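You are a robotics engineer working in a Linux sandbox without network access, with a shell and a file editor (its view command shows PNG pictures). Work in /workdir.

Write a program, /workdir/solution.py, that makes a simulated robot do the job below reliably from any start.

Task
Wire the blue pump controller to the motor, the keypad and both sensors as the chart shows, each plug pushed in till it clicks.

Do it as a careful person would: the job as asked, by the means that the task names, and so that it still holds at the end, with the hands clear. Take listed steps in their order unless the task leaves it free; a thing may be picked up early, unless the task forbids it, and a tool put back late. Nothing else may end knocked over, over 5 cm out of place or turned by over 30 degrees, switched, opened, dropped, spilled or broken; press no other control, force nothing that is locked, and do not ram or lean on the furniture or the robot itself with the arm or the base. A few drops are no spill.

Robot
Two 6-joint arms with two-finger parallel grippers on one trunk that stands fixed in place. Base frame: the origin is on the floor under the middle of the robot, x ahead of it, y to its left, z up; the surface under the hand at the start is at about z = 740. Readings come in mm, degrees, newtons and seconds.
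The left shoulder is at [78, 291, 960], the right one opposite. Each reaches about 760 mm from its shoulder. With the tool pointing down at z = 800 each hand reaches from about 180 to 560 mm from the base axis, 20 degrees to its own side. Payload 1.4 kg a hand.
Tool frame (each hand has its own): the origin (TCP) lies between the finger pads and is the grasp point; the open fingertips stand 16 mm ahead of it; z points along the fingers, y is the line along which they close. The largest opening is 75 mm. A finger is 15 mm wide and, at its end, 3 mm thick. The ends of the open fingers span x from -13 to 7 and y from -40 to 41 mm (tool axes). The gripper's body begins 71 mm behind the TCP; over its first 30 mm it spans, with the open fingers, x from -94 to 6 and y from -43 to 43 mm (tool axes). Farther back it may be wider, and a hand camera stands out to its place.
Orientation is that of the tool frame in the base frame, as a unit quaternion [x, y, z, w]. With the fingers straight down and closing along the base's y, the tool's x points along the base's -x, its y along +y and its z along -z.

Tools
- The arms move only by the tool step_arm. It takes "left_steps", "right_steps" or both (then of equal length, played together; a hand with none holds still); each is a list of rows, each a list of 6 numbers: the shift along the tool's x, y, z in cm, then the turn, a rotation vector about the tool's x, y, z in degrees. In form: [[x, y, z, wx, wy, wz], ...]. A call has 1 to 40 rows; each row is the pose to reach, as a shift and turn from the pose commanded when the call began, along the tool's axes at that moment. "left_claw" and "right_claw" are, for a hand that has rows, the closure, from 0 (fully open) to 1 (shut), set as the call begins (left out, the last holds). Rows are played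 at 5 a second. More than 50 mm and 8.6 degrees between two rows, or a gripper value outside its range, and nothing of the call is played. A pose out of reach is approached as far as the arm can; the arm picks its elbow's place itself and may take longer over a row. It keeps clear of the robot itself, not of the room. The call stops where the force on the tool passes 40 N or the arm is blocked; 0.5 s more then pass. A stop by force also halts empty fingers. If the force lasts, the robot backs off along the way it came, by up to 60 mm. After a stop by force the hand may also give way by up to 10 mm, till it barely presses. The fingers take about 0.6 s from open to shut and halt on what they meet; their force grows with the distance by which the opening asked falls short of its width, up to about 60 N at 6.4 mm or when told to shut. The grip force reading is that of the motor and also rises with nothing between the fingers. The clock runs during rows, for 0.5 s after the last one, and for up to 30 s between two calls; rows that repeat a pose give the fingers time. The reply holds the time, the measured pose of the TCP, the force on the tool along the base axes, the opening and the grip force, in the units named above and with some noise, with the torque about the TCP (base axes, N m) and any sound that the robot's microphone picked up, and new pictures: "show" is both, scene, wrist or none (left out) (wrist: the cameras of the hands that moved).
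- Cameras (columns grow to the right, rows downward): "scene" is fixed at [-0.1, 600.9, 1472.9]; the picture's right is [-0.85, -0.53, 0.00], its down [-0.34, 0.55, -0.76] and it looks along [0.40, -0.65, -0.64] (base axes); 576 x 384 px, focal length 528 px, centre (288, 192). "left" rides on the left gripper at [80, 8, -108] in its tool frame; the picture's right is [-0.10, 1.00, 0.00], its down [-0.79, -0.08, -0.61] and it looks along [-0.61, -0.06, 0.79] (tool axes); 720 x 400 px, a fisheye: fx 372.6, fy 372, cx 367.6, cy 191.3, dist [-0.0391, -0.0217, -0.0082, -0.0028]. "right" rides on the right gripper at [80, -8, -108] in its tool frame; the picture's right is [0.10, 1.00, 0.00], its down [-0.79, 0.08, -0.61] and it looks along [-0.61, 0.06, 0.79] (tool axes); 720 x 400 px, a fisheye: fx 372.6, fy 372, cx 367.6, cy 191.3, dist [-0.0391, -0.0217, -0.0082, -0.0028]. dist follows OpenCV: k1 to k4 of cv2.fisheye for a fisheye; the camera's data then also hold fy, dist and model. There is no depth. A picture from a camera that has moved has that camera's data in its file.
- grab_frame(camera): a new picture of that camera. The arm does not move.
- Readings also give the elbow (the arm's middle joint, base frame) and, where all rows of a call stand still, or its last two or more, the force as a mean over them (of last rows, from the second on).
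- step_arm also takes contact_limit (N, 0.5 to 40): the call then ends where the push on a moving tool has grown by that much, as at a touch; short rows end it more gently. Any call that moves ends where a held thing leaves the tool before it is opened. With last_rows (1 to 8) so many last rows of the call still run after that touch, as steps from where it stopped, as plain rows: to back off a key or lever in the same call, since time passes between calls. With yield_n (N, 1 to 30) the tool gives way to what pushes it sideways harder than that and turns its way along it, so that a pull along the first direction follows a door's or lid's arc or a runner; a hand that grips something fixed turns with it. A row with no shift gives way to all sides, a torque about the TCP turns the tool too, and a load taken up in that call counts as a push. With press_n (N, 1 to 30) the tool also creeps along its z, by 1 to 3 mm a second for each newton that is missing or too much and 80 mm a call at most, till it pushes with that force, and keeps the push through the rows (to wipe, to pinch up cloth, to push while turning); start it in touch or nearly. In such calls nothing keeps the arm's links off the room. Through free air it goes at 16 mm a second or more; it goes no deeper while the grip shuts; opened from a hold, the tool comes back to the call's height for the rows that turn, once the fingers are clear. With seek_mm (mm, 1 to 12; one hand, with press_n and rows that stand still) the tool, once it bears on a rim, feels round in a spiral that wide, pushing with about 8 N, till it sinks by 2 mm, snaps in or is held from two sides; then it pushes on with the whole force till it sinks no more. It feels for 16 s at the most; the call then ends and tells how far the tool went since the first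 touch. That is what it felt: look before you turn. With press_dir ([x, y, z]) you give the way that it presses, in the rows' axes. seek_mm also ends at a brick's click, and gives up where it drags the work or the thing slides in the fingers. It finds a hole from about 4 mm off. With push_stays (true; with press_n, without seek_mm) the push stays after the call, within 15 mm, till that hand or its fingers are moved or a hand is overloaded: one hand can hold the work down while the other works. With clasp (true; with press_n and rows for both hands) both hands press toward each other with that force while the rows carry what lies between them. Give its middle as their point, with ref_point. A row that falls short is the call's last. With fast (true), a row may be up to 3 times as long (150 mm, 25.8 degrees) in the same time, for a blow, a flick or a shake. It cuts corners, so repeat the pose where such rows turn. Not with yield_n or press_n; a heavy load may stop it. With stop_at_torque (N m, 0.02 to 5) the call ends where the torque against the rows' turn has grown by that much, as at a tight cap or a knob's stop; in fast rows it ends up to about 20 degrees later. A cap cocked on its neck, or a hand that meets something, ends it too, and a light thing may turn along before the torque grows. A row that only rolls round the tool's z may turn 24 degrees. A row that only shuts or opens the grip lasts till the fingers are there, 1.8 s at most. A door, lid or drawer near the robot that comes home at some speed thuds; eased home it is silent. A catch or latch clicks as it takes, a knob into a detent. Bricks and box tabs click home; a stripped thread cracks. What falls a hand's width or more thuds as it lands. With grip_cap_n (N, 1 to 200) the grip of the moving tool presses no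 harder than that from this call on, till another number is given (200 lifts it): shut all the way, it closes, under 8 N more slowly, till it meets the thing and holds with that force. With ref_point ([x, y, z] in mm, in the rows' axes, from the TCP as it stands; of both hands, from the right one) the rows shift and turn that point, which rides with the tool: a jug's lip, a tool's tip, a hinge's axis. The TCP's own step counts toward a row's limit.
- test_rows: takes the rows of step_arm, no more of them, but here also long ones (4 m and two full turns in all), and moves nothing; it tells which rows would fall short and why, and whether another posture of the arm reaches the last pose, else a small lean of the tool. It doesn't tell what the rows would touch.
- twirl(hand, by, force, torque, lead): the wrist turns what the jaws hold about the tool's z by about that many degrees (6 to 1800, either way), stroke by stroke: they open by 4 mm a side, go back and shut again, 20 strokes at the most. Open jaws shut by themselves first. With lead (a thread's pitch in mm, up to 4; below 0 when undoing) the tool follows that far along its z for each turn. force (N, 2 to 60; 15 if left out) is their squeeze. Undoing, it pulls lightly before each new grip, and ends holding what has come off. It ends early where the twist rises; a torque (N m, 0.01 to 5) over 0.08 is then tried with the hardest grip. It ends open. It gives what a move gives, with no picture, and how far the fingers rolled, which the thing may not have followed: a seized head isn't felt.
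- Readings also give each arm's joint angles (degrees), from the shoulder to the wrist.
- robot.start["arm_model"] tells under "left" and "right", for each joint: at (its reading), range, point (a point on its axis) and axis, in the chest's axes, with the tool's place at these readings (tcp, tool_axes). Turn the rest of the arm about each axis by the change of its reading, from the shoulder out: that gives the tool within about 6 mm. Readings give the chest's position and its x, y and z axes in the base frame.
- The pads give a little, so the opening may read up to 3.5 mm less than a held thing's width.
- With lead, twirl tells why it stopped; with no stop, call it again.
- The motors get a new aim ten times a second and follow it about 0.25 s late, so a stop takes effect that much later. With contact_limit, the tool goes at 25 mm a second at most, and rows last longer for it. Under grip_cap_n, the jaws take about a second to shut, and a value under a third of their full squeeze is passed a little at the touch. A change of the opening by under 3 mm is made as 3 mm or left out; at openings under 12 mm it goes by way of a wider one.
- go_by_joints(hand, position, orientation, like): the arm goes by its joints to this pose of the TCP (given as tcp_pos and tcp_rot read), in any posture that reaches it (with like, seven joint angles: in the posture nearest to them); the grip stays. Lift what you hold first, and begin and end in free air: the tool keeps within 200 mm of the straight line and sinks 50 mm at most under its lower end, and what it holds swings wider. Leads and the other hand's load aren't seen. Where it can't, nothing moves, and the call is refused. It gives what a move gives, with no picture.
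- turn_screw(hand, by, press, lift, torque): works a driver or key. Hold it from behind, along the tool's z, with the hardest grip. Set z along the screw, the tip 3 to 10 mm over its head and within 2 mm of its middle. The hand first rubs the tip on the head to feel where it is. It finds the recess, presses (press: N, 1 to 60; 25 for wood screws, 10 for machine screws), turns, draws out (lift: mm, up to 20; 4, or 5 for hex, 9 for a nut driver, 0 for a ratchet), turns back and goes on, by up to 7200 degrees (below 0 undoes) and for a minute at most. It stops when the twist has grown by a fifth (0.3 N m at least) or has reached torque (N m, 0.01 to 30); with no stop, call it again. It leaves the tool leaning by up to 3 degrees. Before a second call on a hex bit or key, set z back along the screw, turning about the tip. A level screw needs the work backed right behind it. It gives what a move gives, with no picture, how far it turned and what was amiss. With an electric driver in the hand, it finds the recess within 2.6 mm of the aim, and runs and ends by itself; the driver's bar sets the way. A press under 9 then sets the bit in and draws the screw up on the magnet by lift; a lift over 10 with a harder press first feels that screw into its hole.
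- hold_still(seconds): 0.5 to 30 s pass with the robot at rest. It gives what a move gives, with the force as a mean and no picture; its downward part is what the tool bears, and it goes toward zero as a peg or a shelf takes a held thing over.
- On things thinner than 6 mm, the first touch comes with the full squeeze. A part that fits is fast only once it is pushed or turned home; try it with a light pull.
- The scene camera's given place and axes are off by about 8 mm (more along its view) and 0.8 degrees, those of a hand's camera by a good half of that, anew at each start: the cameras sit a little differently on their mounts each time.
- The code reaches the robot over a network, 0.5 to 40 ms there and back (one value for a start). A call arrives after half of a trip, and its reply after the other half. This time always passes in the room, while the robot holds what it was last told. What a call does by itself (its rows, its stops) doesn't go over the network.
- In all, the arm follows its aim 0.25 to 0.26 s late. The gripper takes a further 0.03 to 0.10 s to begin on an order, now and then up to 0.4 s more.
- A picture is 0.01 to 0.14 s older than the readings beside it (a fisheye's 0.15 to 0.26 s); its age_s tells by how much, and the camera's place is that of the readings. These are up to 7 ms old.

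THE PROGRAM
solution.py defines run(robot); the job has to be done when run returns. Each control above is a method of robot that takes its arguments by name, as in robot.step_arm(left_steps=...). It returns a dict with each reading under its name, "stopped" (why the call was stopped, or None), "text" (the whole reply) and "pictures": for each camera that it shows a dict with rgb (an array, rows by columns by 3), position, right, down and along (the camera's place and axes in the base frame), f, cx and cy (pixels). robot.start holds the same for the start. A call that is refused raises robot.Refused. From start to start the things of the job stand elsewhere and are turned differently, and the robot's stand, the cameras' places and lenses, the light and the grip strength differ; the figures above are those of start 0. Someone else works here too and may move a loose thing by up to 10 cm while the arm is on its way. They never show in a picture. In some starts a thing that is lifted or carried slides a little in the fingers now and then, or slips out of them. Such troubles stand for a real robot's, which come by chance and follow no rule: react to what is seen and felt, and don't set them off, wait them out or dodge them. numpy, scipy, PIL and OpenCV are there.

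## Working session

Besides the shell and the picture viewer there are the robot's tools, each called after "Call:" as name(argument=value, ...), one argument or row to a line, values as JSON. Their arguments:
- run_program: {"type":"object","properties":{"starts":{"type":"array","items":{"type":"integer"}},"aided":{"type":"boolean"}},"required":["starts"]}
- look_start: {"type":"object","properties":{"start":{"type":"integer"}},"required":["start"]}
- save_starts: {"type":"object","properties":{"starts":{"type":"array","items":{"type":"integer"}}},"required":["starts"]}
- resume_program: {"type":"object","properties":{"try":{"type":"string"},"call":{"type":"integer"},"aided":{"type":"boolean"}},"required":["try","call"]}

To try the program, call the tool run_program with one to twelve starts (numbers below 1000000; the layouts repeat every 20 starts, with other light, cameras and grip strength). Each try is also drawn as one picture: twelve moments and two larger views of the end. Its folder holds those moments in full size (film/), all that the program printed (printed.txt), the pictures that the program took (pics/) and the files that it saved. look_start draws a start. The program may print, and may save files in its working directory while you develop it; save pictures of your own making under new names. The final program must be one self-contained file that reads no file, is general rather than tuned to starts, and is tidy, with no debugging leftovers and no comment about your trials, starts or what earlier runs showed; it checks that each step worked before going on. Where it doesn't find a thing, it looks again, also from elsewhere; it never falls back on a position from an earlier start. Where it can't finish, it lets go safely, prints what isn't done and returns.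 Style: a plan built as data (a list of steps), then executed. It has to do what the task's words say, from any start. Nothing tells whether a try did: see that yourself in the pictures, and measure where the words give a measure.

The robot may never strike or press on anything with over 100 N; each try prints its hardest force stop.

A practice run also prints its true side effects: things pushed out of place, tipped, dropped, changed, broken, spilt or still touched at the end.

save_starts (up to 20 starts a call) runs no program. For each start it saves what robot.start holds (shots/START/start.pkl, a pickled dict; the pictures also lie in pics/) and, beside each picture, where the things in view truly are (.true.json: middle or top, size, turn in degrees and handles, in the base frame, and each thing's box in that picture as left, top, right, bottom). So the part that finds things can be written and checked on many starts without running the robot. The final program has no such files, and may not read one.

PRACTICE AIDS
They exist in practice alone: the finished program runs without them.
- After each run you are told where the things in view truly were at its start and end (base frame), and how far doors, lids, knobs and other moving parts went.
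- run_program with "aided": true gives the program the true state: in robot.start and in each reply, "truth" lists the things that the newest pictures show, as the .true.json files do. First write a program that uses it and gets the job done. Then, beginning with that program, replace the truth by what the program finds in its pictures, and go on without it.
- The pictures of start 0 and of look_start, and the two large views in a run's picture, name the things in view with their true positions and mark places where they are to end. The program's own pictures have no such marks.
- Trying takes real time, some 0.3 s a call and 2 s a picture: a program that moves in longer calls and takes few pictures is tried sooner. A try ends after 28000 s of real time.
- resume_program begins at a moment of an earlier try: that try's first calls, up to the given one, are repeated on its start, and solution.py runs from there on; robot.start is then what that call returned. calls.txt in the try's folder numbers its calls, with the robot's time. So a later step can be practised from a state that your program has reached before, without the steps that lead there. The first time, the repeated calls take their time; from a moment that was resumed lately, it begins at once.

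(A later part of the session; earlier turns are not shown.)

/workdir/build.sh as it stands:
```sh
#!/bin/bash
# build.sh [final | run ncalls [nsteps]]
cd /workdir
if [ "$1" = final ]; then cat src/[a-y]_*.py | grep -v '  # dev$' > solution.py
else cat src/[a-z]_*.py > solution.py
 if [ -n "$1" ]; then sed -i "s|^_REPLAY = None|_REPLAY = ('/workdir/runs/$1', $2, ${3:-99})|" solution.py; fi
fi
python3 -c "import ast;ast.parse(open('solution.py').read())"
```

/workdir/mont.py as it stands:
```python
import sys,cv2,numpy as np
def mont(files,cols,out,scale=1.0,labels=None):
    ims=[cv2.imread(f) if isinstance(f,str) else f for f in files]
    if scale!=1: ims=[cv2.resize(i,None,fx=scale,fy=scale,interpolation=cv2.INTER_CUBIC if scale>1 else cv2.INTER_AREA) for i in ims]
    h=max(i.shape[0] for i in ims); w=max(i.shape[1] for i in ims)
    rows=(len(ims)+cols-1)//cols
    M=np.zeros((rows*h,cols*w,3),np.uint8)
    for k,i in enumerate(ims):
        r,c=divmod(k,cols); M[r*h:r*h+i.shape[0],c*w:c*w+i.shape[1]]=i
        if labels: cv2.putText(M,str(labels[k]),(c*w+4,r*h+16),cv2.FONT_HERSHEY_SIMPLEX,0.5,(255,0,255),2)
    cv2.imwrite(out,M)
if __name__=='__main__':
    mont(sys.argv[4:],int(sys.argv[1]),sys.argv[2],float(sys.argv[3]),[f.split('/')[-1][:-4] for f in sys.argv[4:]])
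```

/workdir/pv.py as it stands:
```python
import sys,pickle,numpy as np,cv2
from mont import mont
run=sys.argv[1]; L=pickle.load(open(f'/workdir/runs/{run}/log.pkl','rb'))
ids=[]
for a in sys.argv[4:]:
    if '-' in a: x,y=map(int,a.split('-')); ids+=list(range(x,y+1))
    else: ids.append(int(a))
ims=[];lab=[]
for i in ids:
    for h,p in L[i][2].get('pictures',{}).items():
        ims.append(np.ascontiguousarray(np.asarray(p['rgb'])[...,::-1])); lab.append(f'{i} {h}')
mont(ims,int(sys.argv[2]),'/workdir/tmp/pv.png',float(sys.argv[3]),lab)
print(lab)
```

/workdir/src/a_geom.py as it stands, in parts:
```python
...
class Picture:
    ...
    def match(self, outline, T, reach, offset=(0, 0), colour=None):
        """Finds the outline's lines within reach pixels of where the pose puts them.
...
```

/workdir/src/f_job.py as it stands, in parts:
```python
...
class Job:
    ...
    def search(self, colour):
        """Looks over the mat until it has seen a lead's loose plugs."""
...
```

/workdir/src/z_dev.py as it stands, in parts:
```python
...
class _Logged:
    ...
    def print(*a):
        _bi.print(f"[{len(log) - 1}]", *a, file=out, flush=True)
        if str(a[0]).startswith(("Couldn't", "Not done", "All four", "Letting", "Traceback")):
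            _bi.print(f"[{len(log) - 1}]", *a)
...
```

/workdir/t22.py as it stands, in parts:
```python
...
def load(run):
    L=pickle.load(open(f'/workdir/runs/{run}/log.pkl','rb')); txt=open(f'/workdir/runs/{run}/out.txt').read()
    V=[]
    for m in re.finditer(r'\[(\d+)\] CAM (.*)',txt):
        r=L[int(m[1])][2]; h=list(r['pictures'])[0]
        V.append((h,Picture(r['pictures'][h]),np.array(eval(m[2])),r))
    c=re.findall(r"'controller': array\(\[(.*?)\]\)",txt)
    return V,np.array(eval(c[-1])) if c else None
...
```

Call:
resume_program(
  try="030_start21",
  call=275,
  aided=true,
)

```text
start 21: the program ran to its end; ended at 760 s after 23 calls; force stops 0; side effects: none; picture: runs/031_start21/film.png
truly, at the start (base frame, mm): red lead middle [257.0, 322.0, 741.0]; red plug middle [309.0, 200.0, 748.0], turned -147.0 degrees; red plug middle [346.0, 224.0, 748.0], turned -147.0 degrees; yellow lead middle [498.0, 180.0, 743.0]; yellow plug middle [436.0, 94.0, 747.0], turned 151.0 degrees; yellow plug middle [474.0, 72.0, 747.0], turned 151.0 degrees; blue lead middle [406.0, -157.0, 743.0]; blue plug middle [398.0, -50.0, 747.0], turned -7.0 degrees; blue plug middle [442.0, -56.0, 747.0], turned -7.0 degrees; white lead middle [320.0, -84.0, 742.0]; white plug middle [293.0, 45.0, 747.0], turned 2.0 degrees; white plug middle [337.0, 47.0, 747.0], turned 2.0 degrees
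truly, at the end (base frame, mm): red lead middle [420.0, 216.0, 763.0]; red plug middle [525.0, 74.0, 785.0], turned -90.0 degrees; red plug middle [525.0, 360.0, 785.0], turned -90.0 degrees; yellow lead middle [424.0, 177.0, 763.0]; yellow plug middle [526.0, 122.0, 785.0], turned -90.0 degrees; yellow plug middle [526.0, 240.0, 785.0], turned -90.0 degrees; blue lead middle [424.0, -81.0, 763.0]; blue plug middle [524.0, -22.0, 785.0], turned -90.0 degrees; blue plug middle [524.0, -140.0, 785.0], turned -90.0 degrees; white lead middle [350.0, -161.0, 752.0]; white plug middle [294.0, 41.0, 747.0], turned 4.0 degrees; white plug middle [524.0, -260.0, 785.0], turned -90.0 degrees; wiring chart middle [859.0, 35.0, 873.0], turned -96.0 degrees
```

```bash
cd /workdir; grep -vE '\] (look|room|lined)' runs/031_start21/out.txt | cut -c1-150
```

```text
[275] STEP plug the red lead into the controller
[277] seen [('red', array([495.,  69.]), -32, 0, 2.3), ('white', array([289.,  36.]), 94, 0, 2.17)]
[278] hover 0.92 0.88 [-0.21 -0.19  0.65 -0.93 -1.14 -0.82] [494.74  68.77 748.15] -33 -1
[278] pick red [494.74  68.77 748.  ] -33 left 32.0 30 8.0 15.0 0
[279] hover 0.93 0.85 [-0.11 -0.08  0.64 -0.39  3.61  0.02] [494.6   68.77 748.64] -33 0
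[282] miss [ 2.27  0.72 -0.23 -0.08  0.59  0.2 ] [-2.4  2.   2.9]
[284] grip 0.86 [ 2.51 -0.22  2.47 -0.06  0.76 -0.07] 0.86 [ 2.54 -0.22  2.51 -0.07  1.04 -0.06] 21.1 [-8.02  0.2  12.71]
[285] grip 0.81 [ 2.41 -0.24  2.46 -0.02  1.17 -0.11] 0.77 [ 2.31 -0.22  2.58 -0.03  1.7  -0.13] 21.1 [-8.02  0.22 12.67]
[286] grip 0.84 [ 2.42 -0.2   2.53 -0.02  0.83 -0.17] 0.84 [ 2.4  -0.2   2.59 -0.03  1.14 -0.17] 21.1 [-7.95  0.18 12.65]
[287] grip 0.81 [ 2.49 -0.2   2.48 -0.01  0.92 -0.18] 0.8 [ 2.52 -0.2   2.52 -0.02  1.23 -0.19] 21.1 [-8.04  0.17 12.69]
[288] feed 6 [-5.11  0.89 -0.12] [ 0.11  0.25 -0.24] ([507.0, 75.0, 785.0], -89.0, 90)
[289] feed 3 [-4.51  0.8   0.46] [0.01 0.18 0.06] ([508.0, 75.0, 785.0], -89.0, 90)
[290] feed 0 [ 0.65  1.05 -0.45] [-0.04  0.05  0.28] ([513.0, 75.0, 785.0], -88.0, 90)
[291] feed -3 [ 1.64  0.39 -0.43] [ 0.11  0.65 -0.13] ([514.0, 74.0, 784.0], -89.0, 90)
[292] stroke 14 (0, 0, 0) [ 7.01 -1.46  0.46] [-0.51 -0.99  0.01] None 21.1 ([520.0, 73.0, 784.0], -89.0, 91)
[293] stroke 18 (0, 0, 0, 0, 0) [ 7.76 -0.81  0.28] [-0.17 -0.11 -0.19] None 21.1 ([520.0, 74.0, 785.0], -89.0, 90)
[294] stroke 22 (0, 0, 0, 0, 0) [12.1  -1.02  0.57] [-0.2  -0.86 -0.41] snap 21.1 ([525.0, 74.0, 785.0], -89.0, 91)
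[295] stroke 22 (0, 0) [12.24 -1.64  0.23] [ 0.08 -0.06 -0.76] None 21.1 ([525.0, 74.0, 785.0], -90.0, 90)
[298] check controller red 0.86 0.82 [-0.62  0.11  0.48  0.42  0.48 -0.02]
```

```bash
cd /workdir; ./build.sh; df -h /workdir | tail -1; du -sh runs
```

```text
/dev/vda        252G  9.2G   72G  12% /
7.7G	runs
```

Call:
run_program(
  starts=[24,25,27,29,30,31,34,36,48,68,41,43],
  aided=true,
)

```text
start 24: the program ran to its end; ended at 601 s after 214 calls; force stops 0; side effects: none; picture: runs/032_start24/film.png
truly, at the start (base frame, mm): red lead middle [329.0, 218.0, 744.0]; red plug middle [257.0, 105.0, 748.0], turned 156.0 degrees; red plug middle [297.0, 89.0, 749.0], turned 159.0 degrees; yellow lead middle [348.0, 112.0, 743.0]; yellow plug middle [338.0, 4.0, 747.0], turned -173.0 degrees; yellow plug middle [381.0, 9.0, 747.0], turned -174.0 degrees; blue lead middle [447.0, -262.0, 743.0]; blue plug middle [388.0, -172.0, 747.0], turned 22.0 degrees; blue plug middle [428.0, -156.0, 747.0], turned 22.0 degrees; white lead middle [342.0, -218.0, 742.0]; white plug middle [276.0, -104.0, 747.0], turned 21.0 degrees; white plug middle [317.0, -89.0, 747.0], turned 21.0 degrees
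truly, at the end (base frame, mm): red lead middle [369.0, 117.0, 763.0]; red plug middle [475.0, -26.0, 785.0], turned -90.0 degrees; red plug middle [475.0, 260.0, 785.0], turned -90.0 degrees; yellow lead middle [374.0, 81.0, 763.0]; yellow plug middle [475.0, 22.0, 785.0], turned -90.0 degrees; yellow plug middle [475.0, 140.0, 785.0], turned -90.0 degrees; blue lead middle [374.0, -182.0, 763.0]; blue plug middle [474.0, -122.0, 785.0], turned -90.0 degrees; blue plug middle [474.0, -240.0, 785.0], turned -90.0 degrees; white lead middle [369.0, -217.0, 762.0]; white plug middle [474.0, -74.0, 784.0], turned -90.0 degrees; white plug middle [473.0, -360.0, 784.0], turned -90.0 degrees
[214] All four leads are plugged in.

start 25: the program ran to its end; ended at 568 s after 210 calls; force stops 0; side effects: none; picture: runs/032_start25/film.png
truly, at the start (base frame, mm): red lead middle [331.0, 247.0, 743.0]; red plug middle [310.0, 112.0, 748.0], turned 179.0 degrees; red plug middle [351.0, 119.0, 748.0], turned 179.0 degrees; yellow lead middle [395.0, 198.0, 744.0]; yellow plug middle [423.0, 94.0, 747.0], turned -155.0 degrees; yellow plug middle [463.0, 111.0, 747.0], turned -153.0 degrees; blue lead middle [413.0, -183.0, 743.0]; blue plug middle [409.0, -76.0, 747.0], turned -10.0 degrees; blue plug middle [452.0, -83.0, 747.0], turned -10.0 degrees; white lead middle [309.0, -129.0, 742.0]; white plug middle [311.0, 3.0, 747.0], turned -11.0 degrees; white plug middle [355.0, -6.0, 747.0], turned -11.0 degrees
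truly, at the end (base frame, mm): red lead middle [423.0, 163.0, 761.0]; red plug middle [525.0, 24.0, 785.0], turned -90.0 degrees; red plug middle [525.0, 310.0, 785.0], turned -90.0 degrees; yellow lead middle [432.0, 158.0, 765.0]; yellow plug middle [525.0, 72.0, 785.0], turned -90.0 degrees; yellow plug middle [525.0, 190.0, 785.0], turned -90.0 degrees; blue lead middle [424.0, -132.0, 763.0]; blue plug middle [523.0, -72.0, 784.0], turned -90.0 degrees; blue plug middle [524.0, -190.0, 785.0], turned -90.0 degrees; white lead middle [420.0, -167.0, 763.0]; white plug middle [524.0, -24.0, 785.0], turned -90.0 degrees; white plug middle [524.0, -310.0, 785.0], turned -90.0 degrees
[210] All four leads are plugged in.

start 27: the program ran to its end; ended at 711 s after 274 calls; force stops 1, the hardest at 40 N; side effects: none; picture: runs/032_start27/film.png
truly, at the start (base frame, mm): red lead middle [316.0, 14.0, 742.0]; red plug middle [381.0, -102.0, 748.0], turned -142.0 degrees; red plug middle [415.0, -75.0, 748.0], turned -142.0 degrees; yellow lead middle [347.0, 188.0, 743.0]; yellow plug middle [360.0, 80.0, 747.0], turned -162.0 degrees; yellow plug middle [402.0, 94.0, 747.0], turned -162.0 degrees; blue lead middle [431.0, -362.0, 743.0]; blue plug middle [404.0, -258.0, 747.0], turned 3.0 degrees; blue plug middle [448.0, -256.0, 747.0], turned 3.0 degrees; white lead middle [347.0, -301.0, 742.0]; white plug middle [369.0, -177.0, 747.0], turned -8.0 degrees; white plug middle [413.0, -183.0, 747.0], turned -8.0 degrees
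truly, at the end (base frame, mm): red lead middle [369.0, 117.0, 763.0]; red plug middle [475.0, -26.0, 785.0], turned -90.0 degrees; red plug middle [475.0, 260.0, 785.0], turned -90.0 degrees; yellow lead middle [374.0, 81.0, 763.0]; yellow plug middle [475.0, 22.0, 785.0], turned -90.0 degrees; yellow plug middle [476.0, 140.0, 785.0], turned -90.0 degrees; blue lead middle [374.0, -182.0, 763.0]; blue plug middle [474.0, -122.0, 785.0], turned -90.0 degrees; blue plug middle [474.0, -240.0, 785.0], turned -90.0 degrees; white lead middle [371.0, -211.0, 763.0]; white plug middle [474.0, -74.0, 785.0], turned -90.0 degrees; white plug middle [474.0, -360.0, 785.0], turned -90.0 degrees
[68] Couldn't plug the red lead into the motor: the left arm stopped short: stopped in row 5 (left hand): the force on the tool passed its limit at 40 N (the readings are from after the stop); the commanded pose is now the measured one
[274] All four leads are plugged in.

start 29: the program ran to its end; ended at 890 s after 266 calls; force stops 0; side effects: none; picture: runs/032_start29/film.png
truly, at the start (base frame, mm): red lead middle [288.0, 289.0, 742.0]; red plug middle [299.0, 156.0, 748.0], turned -166.0 degrees; red plug middle [342.0, 167.0, 748.0], turned -166.0 degrees; yellow lead middle [457.0, 249.0, 743.0]; yellow plug middle [421.0, 146.0, 747.0], turned 173.0 degrees; yellow plug middle [465.0, 141.0, 747.0], turned 173.0 degrees; blue lead middle [383.0, -61.0, 743.0]; blue plug middle [397.0, 45.0, 747.0], turned -19.0 degrees; blue plug middle [438.0, 30.0, 747.0], turned -19.0 degrees; white lead middle [237.0, -95.0, 735.0]; white plug middle [300.0, 21.0, 747.0], turned -38.0 degrees; white plug middle [334.0, -7.0, 747.0], turned -38.0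 degrees
truly, at the end (base frame, mm): red lead middle [419.0, 266.0, 763.0]; red plug middle [525.0, 124.0, 785.0], turned -90.0 degrees; red plug middle [525.0, 410.0, 785.0], turned -90.0 degrees; yellow lead middle [424.0, 231.0, 763.0]; yellow plug middle [526.0, 172.0, 785.0], turned -90.0 degrees; yellow plug middle [526.0, 290.0, 785.0], turned -90.0 degrees; blue lead middle [383.0, -61.0, 743.0]; blue plug middle [395.0, 45.0, 747.0], turned -18.0 degrees; blue plug middle [438.0, 30.0, 747.0], turned -19.0 degrees; white lead middle [419.0, -67.0, 763.0]; white plug middle [524.0, 76.0, 785.0], turned -90.0 degrees; white plug middle [524.0, -210.0, 785.0], turned -90.0 degrees
[70] Couldn't plug the blue lead into the pressure sensor: the blue plug isn't where it was seen
[74] Couldn't plug the blue lead into the pressure sensor: the blue plug isn't where it was seen
[78] Couldn't plug the blue lead into the pressure sensor: the blue plug isn't where it was seen
[82] Couldn't plug the blue lead into the pressure sensor: the blue plug isn't where it was seen
[86] Couldn't plug the blue lead into the pressure sensor: the blue plug isn't where it was seen
[90] Couldn't plug the blue lead into the controller: the blue plug isn't where it was seen
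[94] Couldn't plug the blue lead into the controller: the blue plug isn't where it was seen
[98] Couldn't plug the blue lead into the controller: the blue plug isn't where it was seen
[102] Couldn't plug the blue lead into the controller: the blue plug isn't where it was seen
[106] Couldn't plug the blue lead into the controller: the blue plug isn't where it was seen
[206] Couldn't see that the blue plug is home in the pressure sensor: the blue plug isn't where it was seen
[212] Couldn't see that the blue plug is home in the pressure sensor: the blue plug isn't where it was seen
[218] Couldn't see that the blue plug is home in the pressure sensor: the blue plug isn't where it was seen
[224] Couldn't see that the blue plug is home in the pressure sensor: the blue plug isn't where it was seen
[230] Couldn't see that the blue plug is home in the pressure sensor: the blue plug isn't where it was seen
[236] Couldn't see that the blue plug is home in the controller: the blue plug isn't where it was seen
[242] Couldn't see that the blue plug is home in the controller: the blue plug isn't where it was seen
[248] Couldn't see that the blue plug is home in the controller: the blue plug isn't where it was seen
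[254] Couldn't see that the blue plug is home in the controller: the blue plug isn't where it was seen
[260] Couldn't see that the blue plug is home in the controller: the blue plug isn't where it was seen
[266] Not done: plug the blue lead into the pressure sensor; plug the blue lead into the controller

start 30: the program ran to its end; ended at 564 s after 202 calls; force stops 0; side effects: none; picture: runs/032_start30/film.png
truly, at the start (base frame, mm): red lead middle [254.0, 175.0, 742.0]; red plug middle [239.0, 43.0, 748.0], turned -177.0 degrees; red plug middle [283.0, 45.0, 748.0], turned -177.0 degrees; yellow lead middle [420.0, 154.0, 743.0]; yellow plug middle [387.0, 50.0, 747.0], turned 174.0 degrees; yellow plug middle [431.0, 46.0, 747.0], turned 174.0 degrees; blue lead middle [400.0, -220.0, 743.0]; blue plug middle [380.0, -115.0, 747.0], turned -1.0 degrees; blue plug middle [424.0, -116.0, 747.0], turned -1.0 degrees; white lead middle [254.0, -221.0, 742.0]; white plug middle [258.0, -90.0, 747.0], turned -11.0 degrees; white plug middle [301.0, -98.0, 747.0], turned -11.0 degrees
truly, at the end (base frame, mm): red lead middle [369.0, 116.0, 762.0]; red plug middle [475.0, -26.0, 785.0], turned -90.0 degrees; red plug middle [475.0, 260.0, 785.0], turned -90.0 degrees; yellow lead middle [374.0, 81.0, 763.0]; yellow plug middle [476.0, 22.0, 785.0], turned -90.0 degrees; yellow plug middle [475.0, 140.0, 785.0], turned -90.0 degrees; blue lead middle [374.0, -181.0, 763.0]; blue plug middle [474.0, -122.0, 785.0], turned -90.0 degrees; blue plug middle [474.0, -240.0, 785.0], turned -90.0 degrees; white lead middle [370.0, -217.0, 763.0]; white plug middle [474.0, -74.0, 785.0], turned -90.0 degrees; white plug middle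 [474.0, -360.0, 785.0], turned -90.0 degrees
[202] All four leads are plugged in.

start 31: the program ran to its end; ended at 555 s after 201 calls; force stops 0; side effects: none; picture: runs/032_start31/film.png
truly, at the start (base frame, mm): red lead middle [279.0, 212.0, 742.0]; red plug middle [297.0, 81.0, 748.0], turned -163.0 degrees; red plug middle [339.0, 94.0, 748.0], turned -163.0 degrees; yellow lead middle [478.0, 70.0, 743.0]; yellow plug middle [415.0, -19.0, 747.0], turned 157.0 degrees; yellow plug middle [456.0, -36.0, 747.0], turned 157.0 degrees; blue lead middle [417.0, -221.0, 743.0]; blue plug middle [417.0, -114.0, 747.0], turned -12.0 degrees; blue plug middle [460.0, -123.0, 747.0], turned -12.0 degrees; white lead middle [315.0, -217.0, 742.0]; white plug middle [316.0, -85.0, 747.0], turned -10.0 degrees; white plug middle [360.0, -93.0, 747.0], turned -10.0 degrees
truly, at the end (base frame, mm): red lead middle [419.0, 116.0, 762.0]; red plug middle [525.0, -26.0, 785.0], turned -90.0 degrees; red plug middle [525.0, 260.0, 785.0], turned -90.0 degrees; yellow lead middle [424.0, 81.0, 763.0]; yellow plug middle [525.0, 22.0, 785.0], turned -90.0 degrees; yellow plug middle [525.0, 140.0, 785.0], turned -90.0 degrees; blue lead middle [424.0, -181.0, 763.0]; blue plug middle [524.0, -122.0, 785.0], turned -90.0 degrees; blue plug middle [524.0, -240.0, 785.0], turned -90.0 degrees; white lead middle [420.0, -217.0, 763.0]; white plug middle [524.0, -74.0, 785.0], turned -90.0 degrees; white plug middle [524.0, -360.0, 785.0], turned -90.0 degrees
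[201] All four leads are plugged in.

start 34: the program ran to its end; ended at 603 s after 212 calls; force stops 0; side effects: none; picture: runs/032_start34/film.png
truly, at the start (base frame, mm): red lead middle [256.0, 297.0, 741.0]; red plug middle [292.0, 168.0, 748.0], turned -155.0 degrees; red plug middle [332.0, 187.0, 748.0], turned -155.0 degrees; yellow lead middle [477.0, 253.0, 743.0]; yellow plug middle [418.0, 161.0, 747.0], turned 159.0 degrees; yellow plug middle [459.0, 146.0, 747.0], turned 159.0 degrees; blue lead middle [455.0, -59.0, 743.0]; blue plug middle [442.0, 47.0, 747.0], turned -5.0 degrees; blue plug middle [486.0, 43.0, 747.0], turned -5.0 degrees; white lead middle [273.0, -36.0, 742.0]; white plug middle [291.0, 94.0, 747.0], turned -18.0 degrees; white plug middle [333.0, 81.0, 747.0], turned -18.0 degrees
truly, at the end (base frame, mm): red lead middle [419.0, 266.0, 762.0]; red plug middle [525.0, 124.0, 784.0], turned -90.0 degrees; red plug middle [525.0, 410.0, 785.0], turned -90.0 degrees; yellow lead middle [424.0, 231.0, 763.0]; yellow plug middle [525.0, 172.0, 785.0], turned -90.0 degrees; yellow plug middle [526.0, 290.0, 785.0], turned -90.0 degrees; blue lead middle [424.0, -31.0, 763.0]; blue plug middle [524.0, 28.0, 785.0], turned -90.0 degrees; blue plug middle [524.0, -90.0, 785.0], turned -90.0 degrees; white lead middle [419.0, -67.0, 763.0]; white plug middle [524.0, 76.0, 785.0], turned -90.0 degrees; white plug middle [523.0, -210.0, 784.0], turned -90.0 degrees
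[212] All four leads are plugged in.

start 36: the program ran to its end; ended at 617 s after 221 calls; force stops 0; side effects: none; picture: runs/032_start36/film.png
truly, at the start (base frame, mm): red lead middle [294.0, 280.0, 742.0]; red plug middle [284.0, 147.0, 748.0], turned -175.0 degrees; red plug middle [328.0, 152.0, 748.0], turned -175.0 degrees; yellow lead middle [367.0, 151.0, 743.0]; yellow plug middle [386.0, 42.0, 747.0], turned -152.0 degrees; yellow plug middle [425.0, 63.0, 747.0], turned -152.0 degrees; blue lead middle [361.0, -161.0, 745.0]; blue plug middle [366.0, -48.0, 747.0], turned -10.0 degrees; blue plug middle [406.0, -72.0, 747.0], turned -8.0 degrees; white lead middle [325.0, -186.0, 742.0]; white plug middle [263.0, -71.0, 747.0], turned 19.0 degrees; white plug middle [304.0, -56.0, 747.0], turned 15.0 degrees
truly, at the end (base frame, mm): red lead middle [369.0, 217.0, 762.0]; red plug middle [475.0, 74.0, 784.0], turned -90.0 degrees; red plug middle [475.0, 360.0, 784.0], turned -90.0 degrees; yellow lead middle [375.0, 188.0, 764.0]; yellow plug middle [476.0, 122.0, 785.0], turned -90.0 degrees; yellow plug middle [476.0, 240.0, 785.0], turned -90.0 degrees; blue lead middle [374.0, -81.0, 763.0]; blue plug middle [474.0, -22.0, 785.0], turned -90.0 degrees; blue plug middle [474.0, -140.0, 785.0], turned -90.0 degrees; white lead middle [370.0, -117.0, 763.0]; white plug middle [474.0, 26.0, 785.0], turned -90.0 degrees; white plug middle [474.0, -260.0, 785.0], turned -90.0 degrees
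[221] All four leads are plugged in.

start 48: the program ran to its end; ended at 665 s after 235 calls; force stops 0; side effects: none; picture: runs/032_start48/film.png
truly, at the start (base frame, mm): red lead middle [372.0, 92.0, 743.0]; red plug middle [298.0, -18.0, 748.0], turned 154.0 degrees; red plug middle [335.0, -34.0, 748.0], turned 159.0 degrees; yellow lead middle [396.0, 57.0, 745.0]; yellow plug middle [412.0, -51.0, 747.0], turned -159.0 degrees; yellow plug middle [454.0, -34.0, 747.0], turned -161.0 degrees; blue lead middle [338.0, -252.0, 744.0]; blue plug middle [376.0, -152.0, 747.0], turned -34.0 degrees; blue plug middle [413.0, -175.0, 747.0], turned -31.0 degrees; white lead middle [326.0, -266.0, 744.0]; white plug middle [260.0, -152.0, 747.0], turned 20.0 degrees; white plug middle [293.0, -138.0, 747.0], turned 23.0 degrees
truly, at the end (base frame, mm): red lead middle [400.0, 77.0, 766.0]; red plug middle [475.0, -76.0, 785.0], turned -90.0 degrees; red plug middle [475.0, 209.0, 785.0], turned -89.0 degrees; yellow lead middle [407.0, 80.0, 766.0]; yellow plug middle [475.0, -28.0, 785.0], turned -90.0 degrees; yellow plug middle [476.0, 90.0, 785.0], turned -90.0 degrees; blue lead middle [380.0, -253.0, 763.0]; blue plug middle [474.0, -172.0, 785.0], turned -89.0 degrees; blue plug middle [474.0, -290.0, 785.0], turned -90.0 degrees; white lead middle [377.0, -265.0, 768.0]; white plug middle [474.0, -124.0, 785.0], turned -90.0 degrees; white plug middle [474.0, -410.0, 785.0], turned -91.0 degrees
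[235] All four leads are plugged in.

start 68: the program ran to its end; ended at 674 s after 237 calls; force stops 0; side effects: none; picture: runs/032_start68/film.png
truly, at the start (base frame, mm): red lead middle [372.0, 92.0, 743.0]; red plug middle [298.0, -18.0, 748.0], turned 154.0 degrees; red plug middle [335.0, -34.0, 748.0], turned 159.0 degrees; yellow lead middle [396.0, 57.0, 745.0]; yellow plug middle [412.0, -51.0, 747.0], turned -159.0 degrees; yellow plug middle [454.0, -34.0, 747.0], turned -161.0 degrees; blue lead middle [338.0, -252.0, 744.0]; blue plug middle [376.0, -152.0, 747.0], turned -34.0 degrees; blue plug middle [413.0, -175.0, 747.0], turned -31.0 degrees; white lead middle [326.0, -266.0, 744.0]; white plug middle [260.0, -152.0, 747.0], turned 20.0 degrees; white plug middle [293.0, -138.0, 747.0], turned 23.0 degrees
truly, at the end (base frame, mm): red lead middle [400.0, 76.0, 765.0]; red plug middle [475.0, -76.0, 784.0], turned -90.0 degrees; red plug middle [475.0, 209.0, 785.0], turned -89.0 degrees; yellow lead middle [405.0, 78.0, 767.0]; yellow plug middle [476.0, -28.0, 785.0], turned -90.0 degrees; yellow plug middle [476.0, 90.0, 785.0], turned -90.0 degrees; blue lead middle [381.0, -255.0, 763.0]; blue plug middle [474.0, -172.0, 785.0], turned -90.0 degrees; blue plug middle [474.0, -290.0, 785.0], turned -90.0 degrees; white lead middle [379.0, -266.0, 767.0]; white plug middle [474.0, -124.0, 785.0], turned -90.0 degrees; white plug middle [474.0, -410.0, 785.0], turned -91.0 degrees
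[237] All four leads are plugged in.

start 41: the program ran to its end; ended at 555 s after 202 calls; force stops 0; side effects: none; picture: runs/032_start41/film.png
truly, at the start (base frame, mm): red lead middle [257.0, 322.0, 741.0]; red plug middle [309.0, 200.0, 748.0], turned -147.0 degrees; red plug middle [346.0, 224.0, 748.0], turned -147.0 degrees; yellow lead middle [498.0, 180.0, 743.0]; yellow plug middle [436.0, 94.0, 747.0], turned 151.0 degrees; yellow plug middle [474.0, 72.0, 747.0], turned 151.0 degrees; blue lead middle [406.0, -157.0, 743.0]; blue plug middle [398.0, -50.0, 747.0], turned -7.0 degrees; blue plug middle [442.0, -56.0, 747.0], turned -7.0 degrees; white lead middle [320.0, -84.0, 742.0]; white plug middle [293.0, 45.0, 747.0], turned 2.0 degrees; white plug middle [337.0, 47.0, 747.0], turned 2.0 degrees
truly, at the end (base frame, mm): red lead middle [419.0, 216.0, 762.0]; red plug middle [525.0, 74.0, 785.0], turned -90.0 degrees; red plug middle [525.0, 360.0, 785.0], turned -90.0 degrees; yellow lead middle [424.0, 177.0, 763.0]; yellow plug middle [526.0, 122.0, 785.0], turned -90.0 degrees; yellow plug middle [526.0, 240.0, 785.0], turned -90.0 degrees; blue lead middle [424.0, -81.0, 763.0]; blue plug middle [524.0, -22.0, 785.0], turned -90.0 degrees; blue plug middle [524.0, -140.0, 785.0], turned -90.0 degrees; white lead middle [420.0, -117.0, 763.0]; white plug middle [524.0, 26.0, 785.0], turned -90.0 degrees; white plug middle [524.0, -260.0, 785.0], turned -90.0 degrees
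[202] All four leads are plugged in.

start 43: the program ran to its end; ended at 632 s after 237 calls; force stops 0; side effects: none; picture: runs/032_start43/film.png
truly, at the start (base frame, mm): red lead middle [222.0, 62.0, 742.0]; red plug middle [240.0, -69.0, 748.0], turned -163.0 degrees; red plug middle [282.0, -56.0, 748.0], turned -163.0 degrees; yellow lead middle [459.0, 254.0, 743.0]; yellow plug middle [406.0, 165.0, 747.0], turned 150.0 degrees; yellow plug middle [445.0, 143.0, 747.0], turned 150.0 degrees; blue lead middle [447.0, -107.0, 743.0]; blue plug middle [417.0, -4.0, 747.0], turned 4.0 degrees; blue plug middle [461.0, 0.0, 747.0], turned 4.0 degrees; white lead middle [219.0, -272.0, 742.0]; white plug middle [252.0, -144.0, 747.0], turned -24.0 degrees; white plug middle [292.0, -162.0, 747.0], turned -24.0 degrees
truly, at the end (base frame, mm): red lead middle [369.0, 116.0, 762.0]; red plug middle [475.0, -26.0, 785.0], turned -90.0 degrees; red plug middle [475.0, 260.0, 785.0], turned -89.0 degrees; yellow lead middle [375.0, 71.0, 763.0]; yellow plug middle [476.0, 22.0, 785.0], turned -90.0 degrees; yellow plug middle [475.0, 140.0, 785.0], turned -90.0 degrees; blue lead middle [374.0, -181.0, 763.0]; blue plug middle [474.0, -122.0, 785.0], turned -90.0 degrees; blue plug middle [474.0, -240.0, 785.0], turned -90.0 degrees; white lead middle [370.0, -217.0, 763.0]; white plug middle [474.0, -74.0, 785.0], turned -90.0 degrees; white plug middle [474.0, -360.0, 785.0], turned -90.0 degrees
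[237] All four leads are plugged in.
```

```bash
cd /workdir; sed -n '/^\[6[3-9]\]/,/^\[75\]/p' runs/032_start29/out.txt | cut -c1-220; python3 pv.py 032_start29 2 1.0 67-70; echo; sed -n '/^\[3[5-9]\] STEP/,/^\[12[0-9]\]/p' runs/032_start27/out.txt | grep -vE '\] (look|room)' | cut -c1-200
```

```text
[63] look {'keyp': 1.0, 'moto': 1.0} [ 0.39  0.35 -0.31]
[63] check motor red 0.84 0.82 [-1.25  0.05  0.99  0.1  -0.4   0.13]
[63] STEP put the other red plug aside
[64] look {'cont': 1.0} [-0.02  0.72  0.49]
[65] look {} [-0.23 -0.1  -0.01]
[65] seen [('red', array([301., 142.]), -89, -1, 2.5), ('yellow', array([424., 124.]), -101, -1, 2.47), ('blue', array([392.,  22.]), 63, 0, 2.44), ('yellow', array([467., 116.]), -101, 0, 2.43), ('blue', array([434.,   
[65] STEP plug the blue lead into the pressure sensor
[67] look {'cont': 1.0, 'flow': 1.0} [ 0.09 -0.08  0.19]
[68] look {} [-0.16  0.09 -0.12]
[68] seen [('blue', array([393.,  24.]), 67, 1, 2.36), ('blue', array([434.,   7.]), 67, 1, 2.35), ('white', array([299.,   6.]), 79, 3, 2.34), ('red', array([303., 150.]), -95, 2, 1.93)]
[69] look {'cont': 1.0} [-0.03 -0.97  0.19]
[69] hover 0.91 0.68 [ 0.59 -0.59  0.17 -0.77 -1.69 -0.32] [434.34   7.68 747.35] 67 0
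[69] pick blue [434.34   7.68 747.  ] 67 right 34.0 35 8.0 0.0 0
[70] look {'cont': 1.0} [ 0.01  0.52 -0.02]
[70] hover 0.9 0.38 [ 0.39 -0.12  0.41 -0.01 -0.9  -0.06] [434.61   7.99 747.41] 67 0
[70] Couldn't plug the blue lead into the pressure sensor: the blue plug isn't where it was seen
[71] look {'cont': 1.0, 'flow': 1.0} [-1.09  1.64 -0.11]
[72] look {} [ 0.47 -0.45 -0.09]
[72] seen [('blue', array([432.,   8.]), 67, 1, 2.37), ('blue', array([391.,  25.]), 68, 1, 2.34), ('white', array([298.,   6.]), 79, 3, 2.29), ('red', array([301., 151.]), -95, 1, 1.92)]
[73] look {'cont': 1.0} [ 0.62 -1.85 -0.06]
[73] hover 0.91 0.7 [ 0.23 -2.16  0.34 -1.22 -1.52 -0.06] [434.3    7.56 747.37] 67 0
[73] pick blue [434.3    7.56 747.  ] 67 right 34.0 35 8.0 0.0 0
[74] look {'cont': 1.0} [0.3  0.04 0.2 ]
[74] hover 0.9 0.4 [ 0.51 -0.    0.32  0.04 -0.44  0.23] [434.5    8.03 747.32] 67 0
[74] Couldn't plug the blue lead into the pressure sensor: the blue plug isn't where it was seen
[75] look {'cont': 1.0, 'flow': 1.0} [-1.54  2.1  -0.19]
['67 right', '68 right', '69 right', '70 right']

[35] STEP put the other white plug aside
[37] seen [('red', array([ 378., -100.]), -52, -1, 2.5), ('red', array([412., -72.]), -52, 0, 2.47), ('white', array([ 358., -202.]), 63, 1, 2.44), ('blue', array([ 404., -258.]), 94, 0, 2.35), ('blue
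[38] hover 0.83 0.86 [ 4.24  0.2  -1.31 -0.92  0.18 -0.61] [ 359.94 -197.8   746.89] 63 1
[38] pick white [ 359.94 -197.8   747.  ] 63 right 34 0 0 0 0
[39] hover 0.87 0.86 [-3.38 -0.21  0.23  0.   -0.37  0.14] [ 358.58 -200.89  747.23] 63 0
[41] miss [-0.7  -0.77  1.14  0.19 -0.24 -0.02] [-1.2 -1.3 -0.2]
[43] grip 0.6 [ 1.61  0.19  0.26  0.16 -0.11 -0.01] 0.57 [ 2.26  0.29 -0.66  0.12 -1.33  0.04] 13.0 [ 0.21 -0.16 13.74]
[43] set down [ 258.39 -170.67  748.3 ] 91 0
[49] seen [('red', array([ 378., -100.]), -52, -1, 2.49), ('red', array([412., -72.]), -52, 0, 2.43), ('blue', array([ 404., -258.]), 95, 1, 2.34), ('blue', array([ 448., -255.]), 96, 0, 2.29), ('yell
[49] STEP plug the red lead into the motor
[52] seen [('yellow', array([355.,  82.]), -72, -1, 2.47), ('yellow', array([397.,  96.]), -72, -1, 2.46), ('red', array([412., -73.]), -50, 1, 2.33), ('red', array([ 378., -101.]), -50, 1, 2.29), ('b
[53] hover 0.92 0.86 [ 0.27 -0.05  0.78 -1.14 -0.64 -0.93] [412.43 -73.61 748.53] -51 0
[53] pick red [412.43 -73.61 748.  ] -51 left 42.0 35 8.0 0.0 0
[54] hover 0.92 0.89 [ 0.22  0.19  0.73 -0.45  0.8   0.1 ] [412.71 -73.67 748.73] -51 0
[55] miss [ 1.59  0.58 -1.68  0.07  0.09  0.14] [-1.2  0.6  2.7]
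[57] grip 0.93 [ 0.29  0.06  0.99  0.07 -0.1  -0.07] 0.93 [ 0.2   0.06  1.03  0.06 -0.08 -0.07] 21.1 [-10.06  -0.06   9.33]
[58] lined [-2.38 -0.67 -1.27  0.28 -0.48 -0.38] [ 0.83 -0.45 -0.59]
[58] grip 0.74 [-0.19  0.04  1.73  0.02 -2.75 -0.07] 0.77 [ 0.24  0.05  1.61  0.03 -3.77 -0.04] 21.1 [-9.16 -0.05  9.02]
[59] lined [ 2.29 -1.    1.54 -0.06  0.32 -0.08] [-0.73 -0.36  0.64]
[59] grip 0.79 [-0.07  0.04  1.1   0.05 -0.19 -0.12] 0.81 [-0.57  0.06  1.3   0.04  0.01 -0.1 ] 21.1 [-9.68 -0.05  9.23]
[60] lined [ 0.18  1.92  2.4  -0.08  0.2  -0.  ] [-0.62  0.12  0.02]
[60] grip 0.85 [ 0.03  0.03  1.01  0.02 -0.34 -0.09] 0.85 [-0.39  0.03  1.18  0.03 -0.19 -0.09] 21.1 [-9.75 -0.04  9.35]
[61] feed 6 [-4.82  0.75 -1.07] [-0.07  0.04  0.1 ] ([456.0, 261.0, 784.0], -90.0, 90)
[62] feed 3 [-3.12 -0.36  0.47] [ 0.09  0.17 -0.2 ] ([458.0, 260.0, 786.0], -90.0, 90)
[63] feed 0 [ 0.76 -0.01 -0.2 ] [ 0.01 -0.    0.11] ([461.0, 260.0, 785.0], -90.0, 90)
[64] feed -3 [ 2.36 -0.33 -0.59] [-0.2   0.2   0.06] ([463.0, 260.0, 785.0], -90.0, 90)
[65] stroke 14 (0, 0, 0) [ 3.49 -0.68 -0.12] [-0.25 -0.23  0.03] None 21.1 ([464.0, 260.0, 785.0], -90.0, 91)
[66] stroke 18 (0, 0, 0) [ 4.2   0.26 -0.2 ] [ 0.04 -0.26  0.11] None 21.1 ([465.0, 260.0, 785.0], -90.0, 91)
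[67] stroke 18 (0, 0, 0, 0, 0) [ 9.52 -0.73  0.62] [-0.15 -1.17  0.06] None 21.1 ([470.0, 260.0, 785.0], -90.0, 91)
[68] Couldn't plug the red lead into the motor: the left arm stopped short: stopped in row 5 (left hand): the force on the tool passed its limit at 40 N (the readings are from after the stop); the com
[69] pull 8 [-11.09   1.08   2.  ] 21.1 ([449.0, 261.0, 786.0], -89.0, 92)
[69] set down [408.79 261.99 749.3 ] 1 0
[77] seen [('yellow', array([355.,  83.]), -72, -1, 2.48), ('yellow', array([397.,  97.]), -72, -1, 2.47), ('red', array([375., -75.]), -73, 0, 2.33), ('red', array([411., 265.]), 30, 1, 2.27), ('blue
[78] hover 0.93 0.88 [ 2.81 -3.2   1.47 -1.11 -0.88 -1.77] [415.39 263.9  748.47] 28 0
[78] pick red [415.39 263.9  748.  ] 28 left 42.0 35 8.0 0.0 0
[79] hover 0.92 0.93 [0.56 0.32 0.58 0.42 2.6  0.24] [415.73 264.45 748.58] 28 0
[80] miss [-0.56  1.38  0.8  -0.28 -0.12 -0.22] [-1.8 -0.3  0.4]
[82] grip 0.9 [-0.12 -0.03  0.97  0.04  2.05  0.01] 0.9 [-0.99  0.01  1.29  0.05  2.84  0.01] 21.1 [-6.77  0.03  8.94]
[83] lined [-0.08 -0.54 -0.14  0.14 -0.13  0.06] [ 0.51  0.32 -0.44]
[83] grip 0.9 [-0.1  -0.03  0.95 -0.01  2.07  0.04] 0.89 [-0.89  0.04  1.25 -0.01  2.82  0.06] 21.1 [-6.8   0.03  8.96]
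[84] lined [ 0.65 -0.84  0.45  0.12  0.56 -0.05] [-0.73 -0.07  0.47]
[84] grip 0.82 [ 0.06 -0.1   0.91  0.04  1.61 -0.06] 0.83 [-0.83 -0.04  1.25  0.04  2.37 -0.03] 21.1 [-6.89  0.1   9.05]
[85] lined [-2.3  -0.38  0.95  0.08 -0.55 -0.01] [-0.97  0.07  0.41]
[85] grip 0.86 [ 0.21 -0.01  0.91  0.02  1.68  0.03] 0.85 [-0.94  0.01  1.35  0.03  2.61  0.04] 21.1 [-7.05  0.02  9.03]
[86] feed 6 [-6.34 -0.47 -0.65] [-0.04  0.05 -0.16] ([454.0, 259.0, 785.0], -90.0, 90)
[87] feed 3 [-3.94  1.09 -0.97] [0.11 0.51 0.2 ] ([457.0, 261.0, 784.0], -90.0, 90)
[88] feed 0 [ 0.25  0.   -1.06] [ 0.05  0.25 -0.07] ([461.0, 260.0, 784.0], -90.0, 90)
[89] feed -3 [ 3.03 -0.66 -0.22] [-0.08  0.48 -0.14] ([464.0, 259.0, 785.0], -90.0, 90)
[90] stroke 14 (0, 0, 0) [5.3  0.04 0.24] [ 0.03 -0.16  0.11] None 21.1 ([466.0, 260.0, 785.0], -90.0, 90)
[91] stroke 18 (0, 0, 0, 0, 0) [14.05 -0.22  1.  ] [-0.07 -1.88  0.06] snap 21.1 ([475.0, 260.0, 784.0], -90.0, 92)
[92] stroke 22 (0, 0) [14.52 -1.42  0.61] [-0.07  0.15 -0.24] None 21.1 ([475.0, 260.0, 785.0], -90.0, 90)
[95] check motor red 0.83 0.74 [-0.25 -0.04  0.77 -0.03  0.97  0.08]
[95] STEP put the other red plug aside
[97] seen [('yellow', array([355.,  84.]), -72, -1, 2.49), ('yellow', array([397.,  98.]), -72, 0, 2.45), ('red', array([373., -66.]), -71, 0, 2.32), ('blue', array([ 444., -254.]), 94, 0, 2.12), ('wh
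[99] hover 0.93 0.92 [-0.15 -0.33 -0.18  0.24 -0.14 -0.05] [372.71 -66.38 748.09] -71 0
[99] pick red [372.71 -66.38 748.  ] -71 right 42 0 0 0 0
[100] hover 0.93 0.92 [ 0.03 -0.08  0.14 -0.7   0.23 -0.19] [372.64 -66.44 748.14] -71 -1
[104] miss [ 0.26  0.3   0.29 -0.05 -0.03  0.04] [-0.1  0.4 -1.5]
[106] grip 0.85 [0.89 0.07 0.15 0.04 0.08 0.04] 0.84 [0.95 0.07 0.1  0.03 0.46 0.04] 21.1 [-1.03 -0.06 13.48]
[106] set down [267.87  22.62 749.3 ] -59 0
[113] seen [('yellow', array([355.,  84.]), -71, -1, 2.49), ('yellow', array([396.,  98.]), -72, -1, 2.46), ('red', array([265.,  20.]), -86, 0, 2.44), ('white', array([ 256., -173.]), 97, -3, 2.1), (
[113] STEP plug the blue lead into the pressure sensor
[116] seen [('blue', array([ 404., -256.]), 95, 0, 2.35), ('blue', array([ 448., -254.]), 96, 0, 2.32), ('yellow', array([393.,  99.]), -74, 0, 2.08), ('white', array([ 256., -173.]), 98, -10, 2.03), 
[117] hover 0.89 0.84 [ 2.01  1.08  0.91  0.46  4.1  -2.64] [ 446.9  -252.28  746.84] 93 0
[117] pick blue [ 446.9  -252.28  747.  ] 93 right 34.0 35 8.0 -8.0 0
[118] hover 0.9 0.82 [ 0.21 -0.74 -0.02  0.47  0.58 -0.02] [ 447.63 -252.03  746.98] 93 0
[123] miss [ 1.55 -1.64  1.07  0.01  0.08 -0.23] [-1.4 -1.4  3.9]
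```

View /workdir/tmp/pv.png

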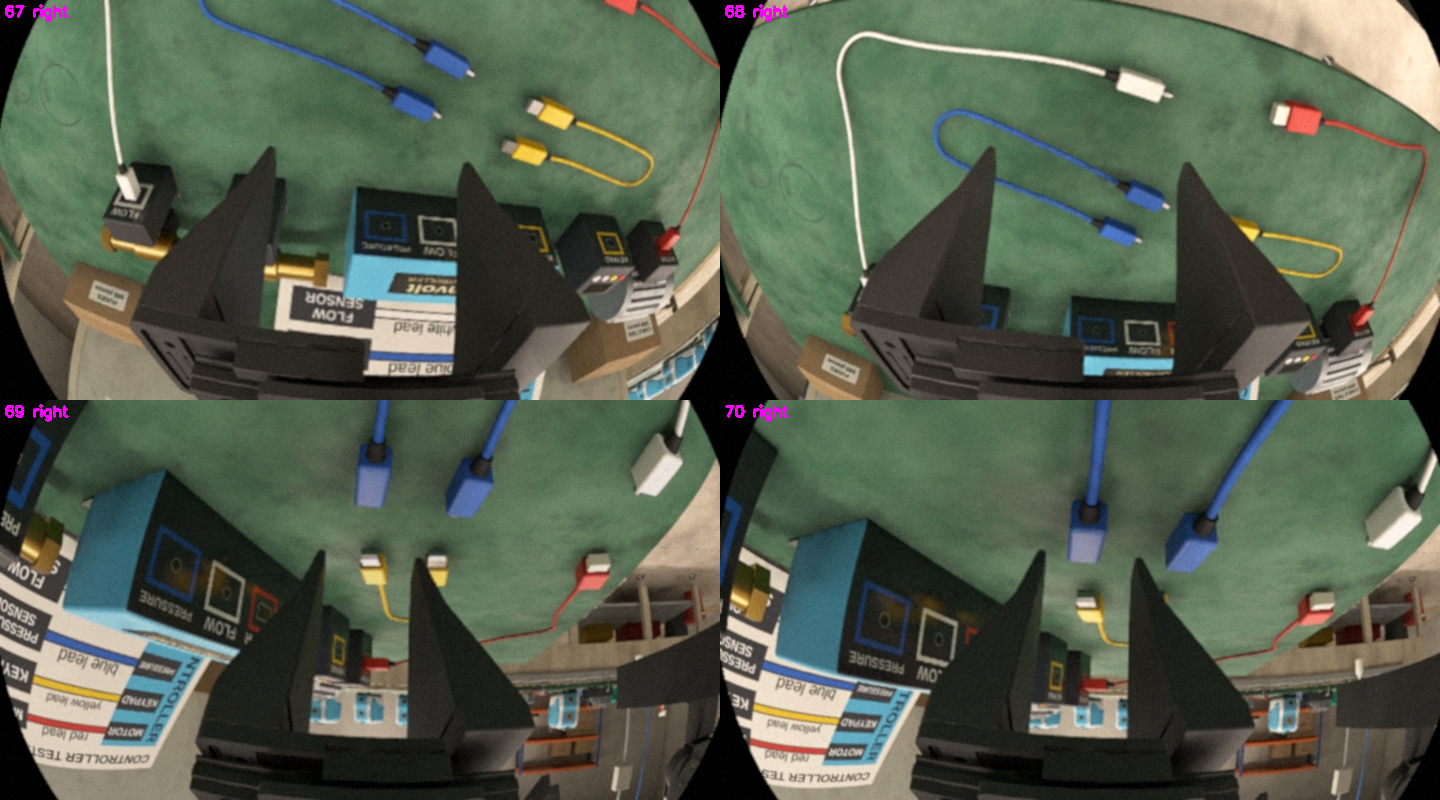

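```bash
cd /workdir; cat > t37.py <<'E'
import sys,re,numpy as np,collections
H=collections.defaultdict(list);C=collections.defaultdict(list);G=collections.defaultdict(list)
for run in sys.argv[1:]:
    col=None
    for l in open(run+'/out.txt'):
        m=re.search(r'STEP .*?(white|red|blue|yellow)',l)
        if m: col=m[1]
        m=re.match(r'\[(\d+)\] hover ([\d.]+) ([-\d.]+)',l)
        if m: H[col].append((float(m[3]),float(m[2]),run[5:],m[1]))
        m=re.match(r'\[(\d+)\] check .*? (white|red|blue|yellow) ([\d.]+) ([-\d.]+)',l)
        if m: C[col].append((float(m[4]),float(m[3]),run[5:],m[1]))
        m=re.match(r'\[(\d+)\] grip ([\d.]+) \[.*?\] ([\d.]+)',l)
        if m and float(m[2])>0.25: G[col].append((float(m[2]),float(m[3]),run[5:],m[1]))
for nm,D in (('hover',H),('check',C),('grip',G)):
  for c,v in D.items():
    a=np.array([x[:2] for x in v]); print(nm,c,len(v),np.percentile(a[:,0],[0,1,5,50]).round(2),np.percentile(a[:,1],[0,1,5,50]).round(2))
    seen=set();o=[]
    for x in sorted(v):
        if x[2] not in seen: seen.add(x[2]); o.append(x)
    print('    ',o[:4])
E
python3 t37.py runs/032_* runs/030_* runs/028_* runs/024_*; python3 - <<'E'
import pickle,numpy as np
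L=pickle.load(open('/workdir/runs/032_start29/log.pkl','rb'))
im=L[70][2]['pictures']['right']['rgb']
for y,x in ((145,366),(135,366),(115,366),(140,470),(145,330),(145,400),(250,110),(50,200)): print(y,x,im[y-2:y+3,x-2:x+3].mean((0,1)).round())
print(L[68][2]['text'][:0]); L=pickle.load(open('/workdir/runs/032_start27/log.pkl','rb'))
for i in (65,66,67,68): print(i,L[i][2]['left_force'],L[i][2].get('heard'),L[i][2]['stopped'], [ (t['centre']) for t in L[i][2].get('truth',[]) if t['name']=='red plug'])
E
```

```text
hover white 157 [0.67 0.73 0.78 0.83] [0.72 0.75 0.8  0.9 ]
     [(0.67, 0.84, '028_start39', '18'), (0.72, 0.89, '032_start48', '208'), (0.77, 0.84, '024_start10', '167'), (0.77, 0.89, '032_start41', '18')]
hover red 162 [0.82 0.84 0.85 0.87] [0.89 0.91 0.92 0.93]
     [(0.82, 0.92, '028_start35', '173'), (0.84, 0.93, '030_start20', '248'), (0.85, 0.91, '030_start23', '49'), (0.85, 0.92, '028_start26', '41')]
hover blue 174 [0.34 0.36 0.38 0.83] [0.65 0.81 0.87 0.9 ]
     [(0.34, 0.9, '032_start29', '86'), (0.54, 0.9, '024_start5', '87'), (0.7, 0.89, '028_start37', '63'), (0.77, 0.9, '024_start16', '101')]
hover yellow 155 [0.62 0.64 0.69 0.82] [0.75 0.77 0.86 0.91]
     [(0.62, 0.91, '028_start33', '122'), (0.62, 0.91, '028_start35', '155'), (0.65, 0.77, '028_start28', '155'), (0.69, 0.91, '030_start23', '213')]
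check white 128 [0.72 0.76 0.8  0.85] [0.83 0.84 0.86 0.89]
     [(0.72, 0.9, '030_start22', '350'), (0.75, 0.91, '032_start34', '204'), (0.78, 0.88, '024_start9', '189'), (0.8, 0.89, '032_start25', '201')]
check red 134 [0.27 0.36 0.6  0.8 ] [0.31 0.38 0.63 0.86]
     [(0.27, 0.31, '028_start28', '205'), (0.48, 0.62, '032_start43', '79'), (0.72, 0.76, '028_start37', '56'), (0.72, 0.79, '028_start26', '58')]
check blue 124 [0.74 0.74 0.78 0.83] [0.79 0.81 0.82 0.86]
     [(0.74, 0.82, '032_start34', '105'), (0.76, 0.83, '032_start36', '214'), (0.77, 0.82, '028_start26', '95'), (0.78, 0.79, '028_start38', '204')]
check yellow 130 [0.69 0.78 0.85 0.87] [0.75 0.81 0.87 0.91]
     [(0.69, 0.75, '032_start68', '180'), (0.84, 0.87, '032_start36', '146'), (0.85, 0.87, '024_start16', '207'), (0.85, 0.87, '024_start5', '194')]
grip white 290 [0.41 0.53 0.59 0.72] [0.5  0.55 0.59 0.74]
     [(0.41, 0.5, '032_start68', '22'), (0.53, 0.51, '032_start41', '22'), (0.53, 0.55, '030_start22', '21'), (0.53, 0.57, '024_start0', '41')]
grip red 307 [0.59 0.64 0.71 0.85] [0.67 0.69 0.74 0.86]
     [(0.59, 0.9, '028_start28', '179'), (0.6, 0.78, '030_start22', '279'), (0.63, 0.71, '024_start16', '61'), (0.64, 0.69, '030_start20', '286')]
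grip blue 263 [0.41 0.5  0.6  0.74] [0.51 0.52 0.62 0.75]
     [(0.41, 0.54, '032_start27', '152'), (0.48, 0.52, '030_start22', '103'), (0.53, 0.6, '032_start41', '92'), (0.54, 0.58, '024_start2', '96')]
grip yellow 284 [0.52 0.61 0.67 0.8 ] [0.59 0.63 0.68 0.81]
     [(0.52, 0.61, '028_start26', '128'), (0.61, 0.63, '030_start20', '168'), (0.61, 0.68, '028_start37', '113'), (0.61, 0.75, '024_start14', '120')]
145 366 [143. 144. 168.]
135 366 [127. 131. 161.]
115 366 [40. 37. 33.]
140 470 [ 63.  88. 138.]
145 330 [84. 99. 79.]
145 400 [ 88. 102.  82.]
250 110 [ 62. 114. 127.]
50 200 [ 89. 119.  89.]

65 [-1.2, 0.5, 1.1] None None [[378.0, -80.0, 748.0], [464.0, 260.0, 785.0]]
66 [-1.0, 0.0, 0.3] None None [[378.0, -79.0, 748.0], [465.0, 260.0, 785.0]]
67 [0.8, -0.3, -1.3] None None [[378.0, -79.0, 748.0], [470.0, 260.0, 785.0]]
68 [1.6, -1.0, -3.1] snap stopped in row 5 (left hand): the force on the tool passed its limit at 40 N (the readings are from after the stop); the commanded pose is now the measured one [[378.0, -79.0, 748.0], [475.0, 260.0, 785.0]]
```

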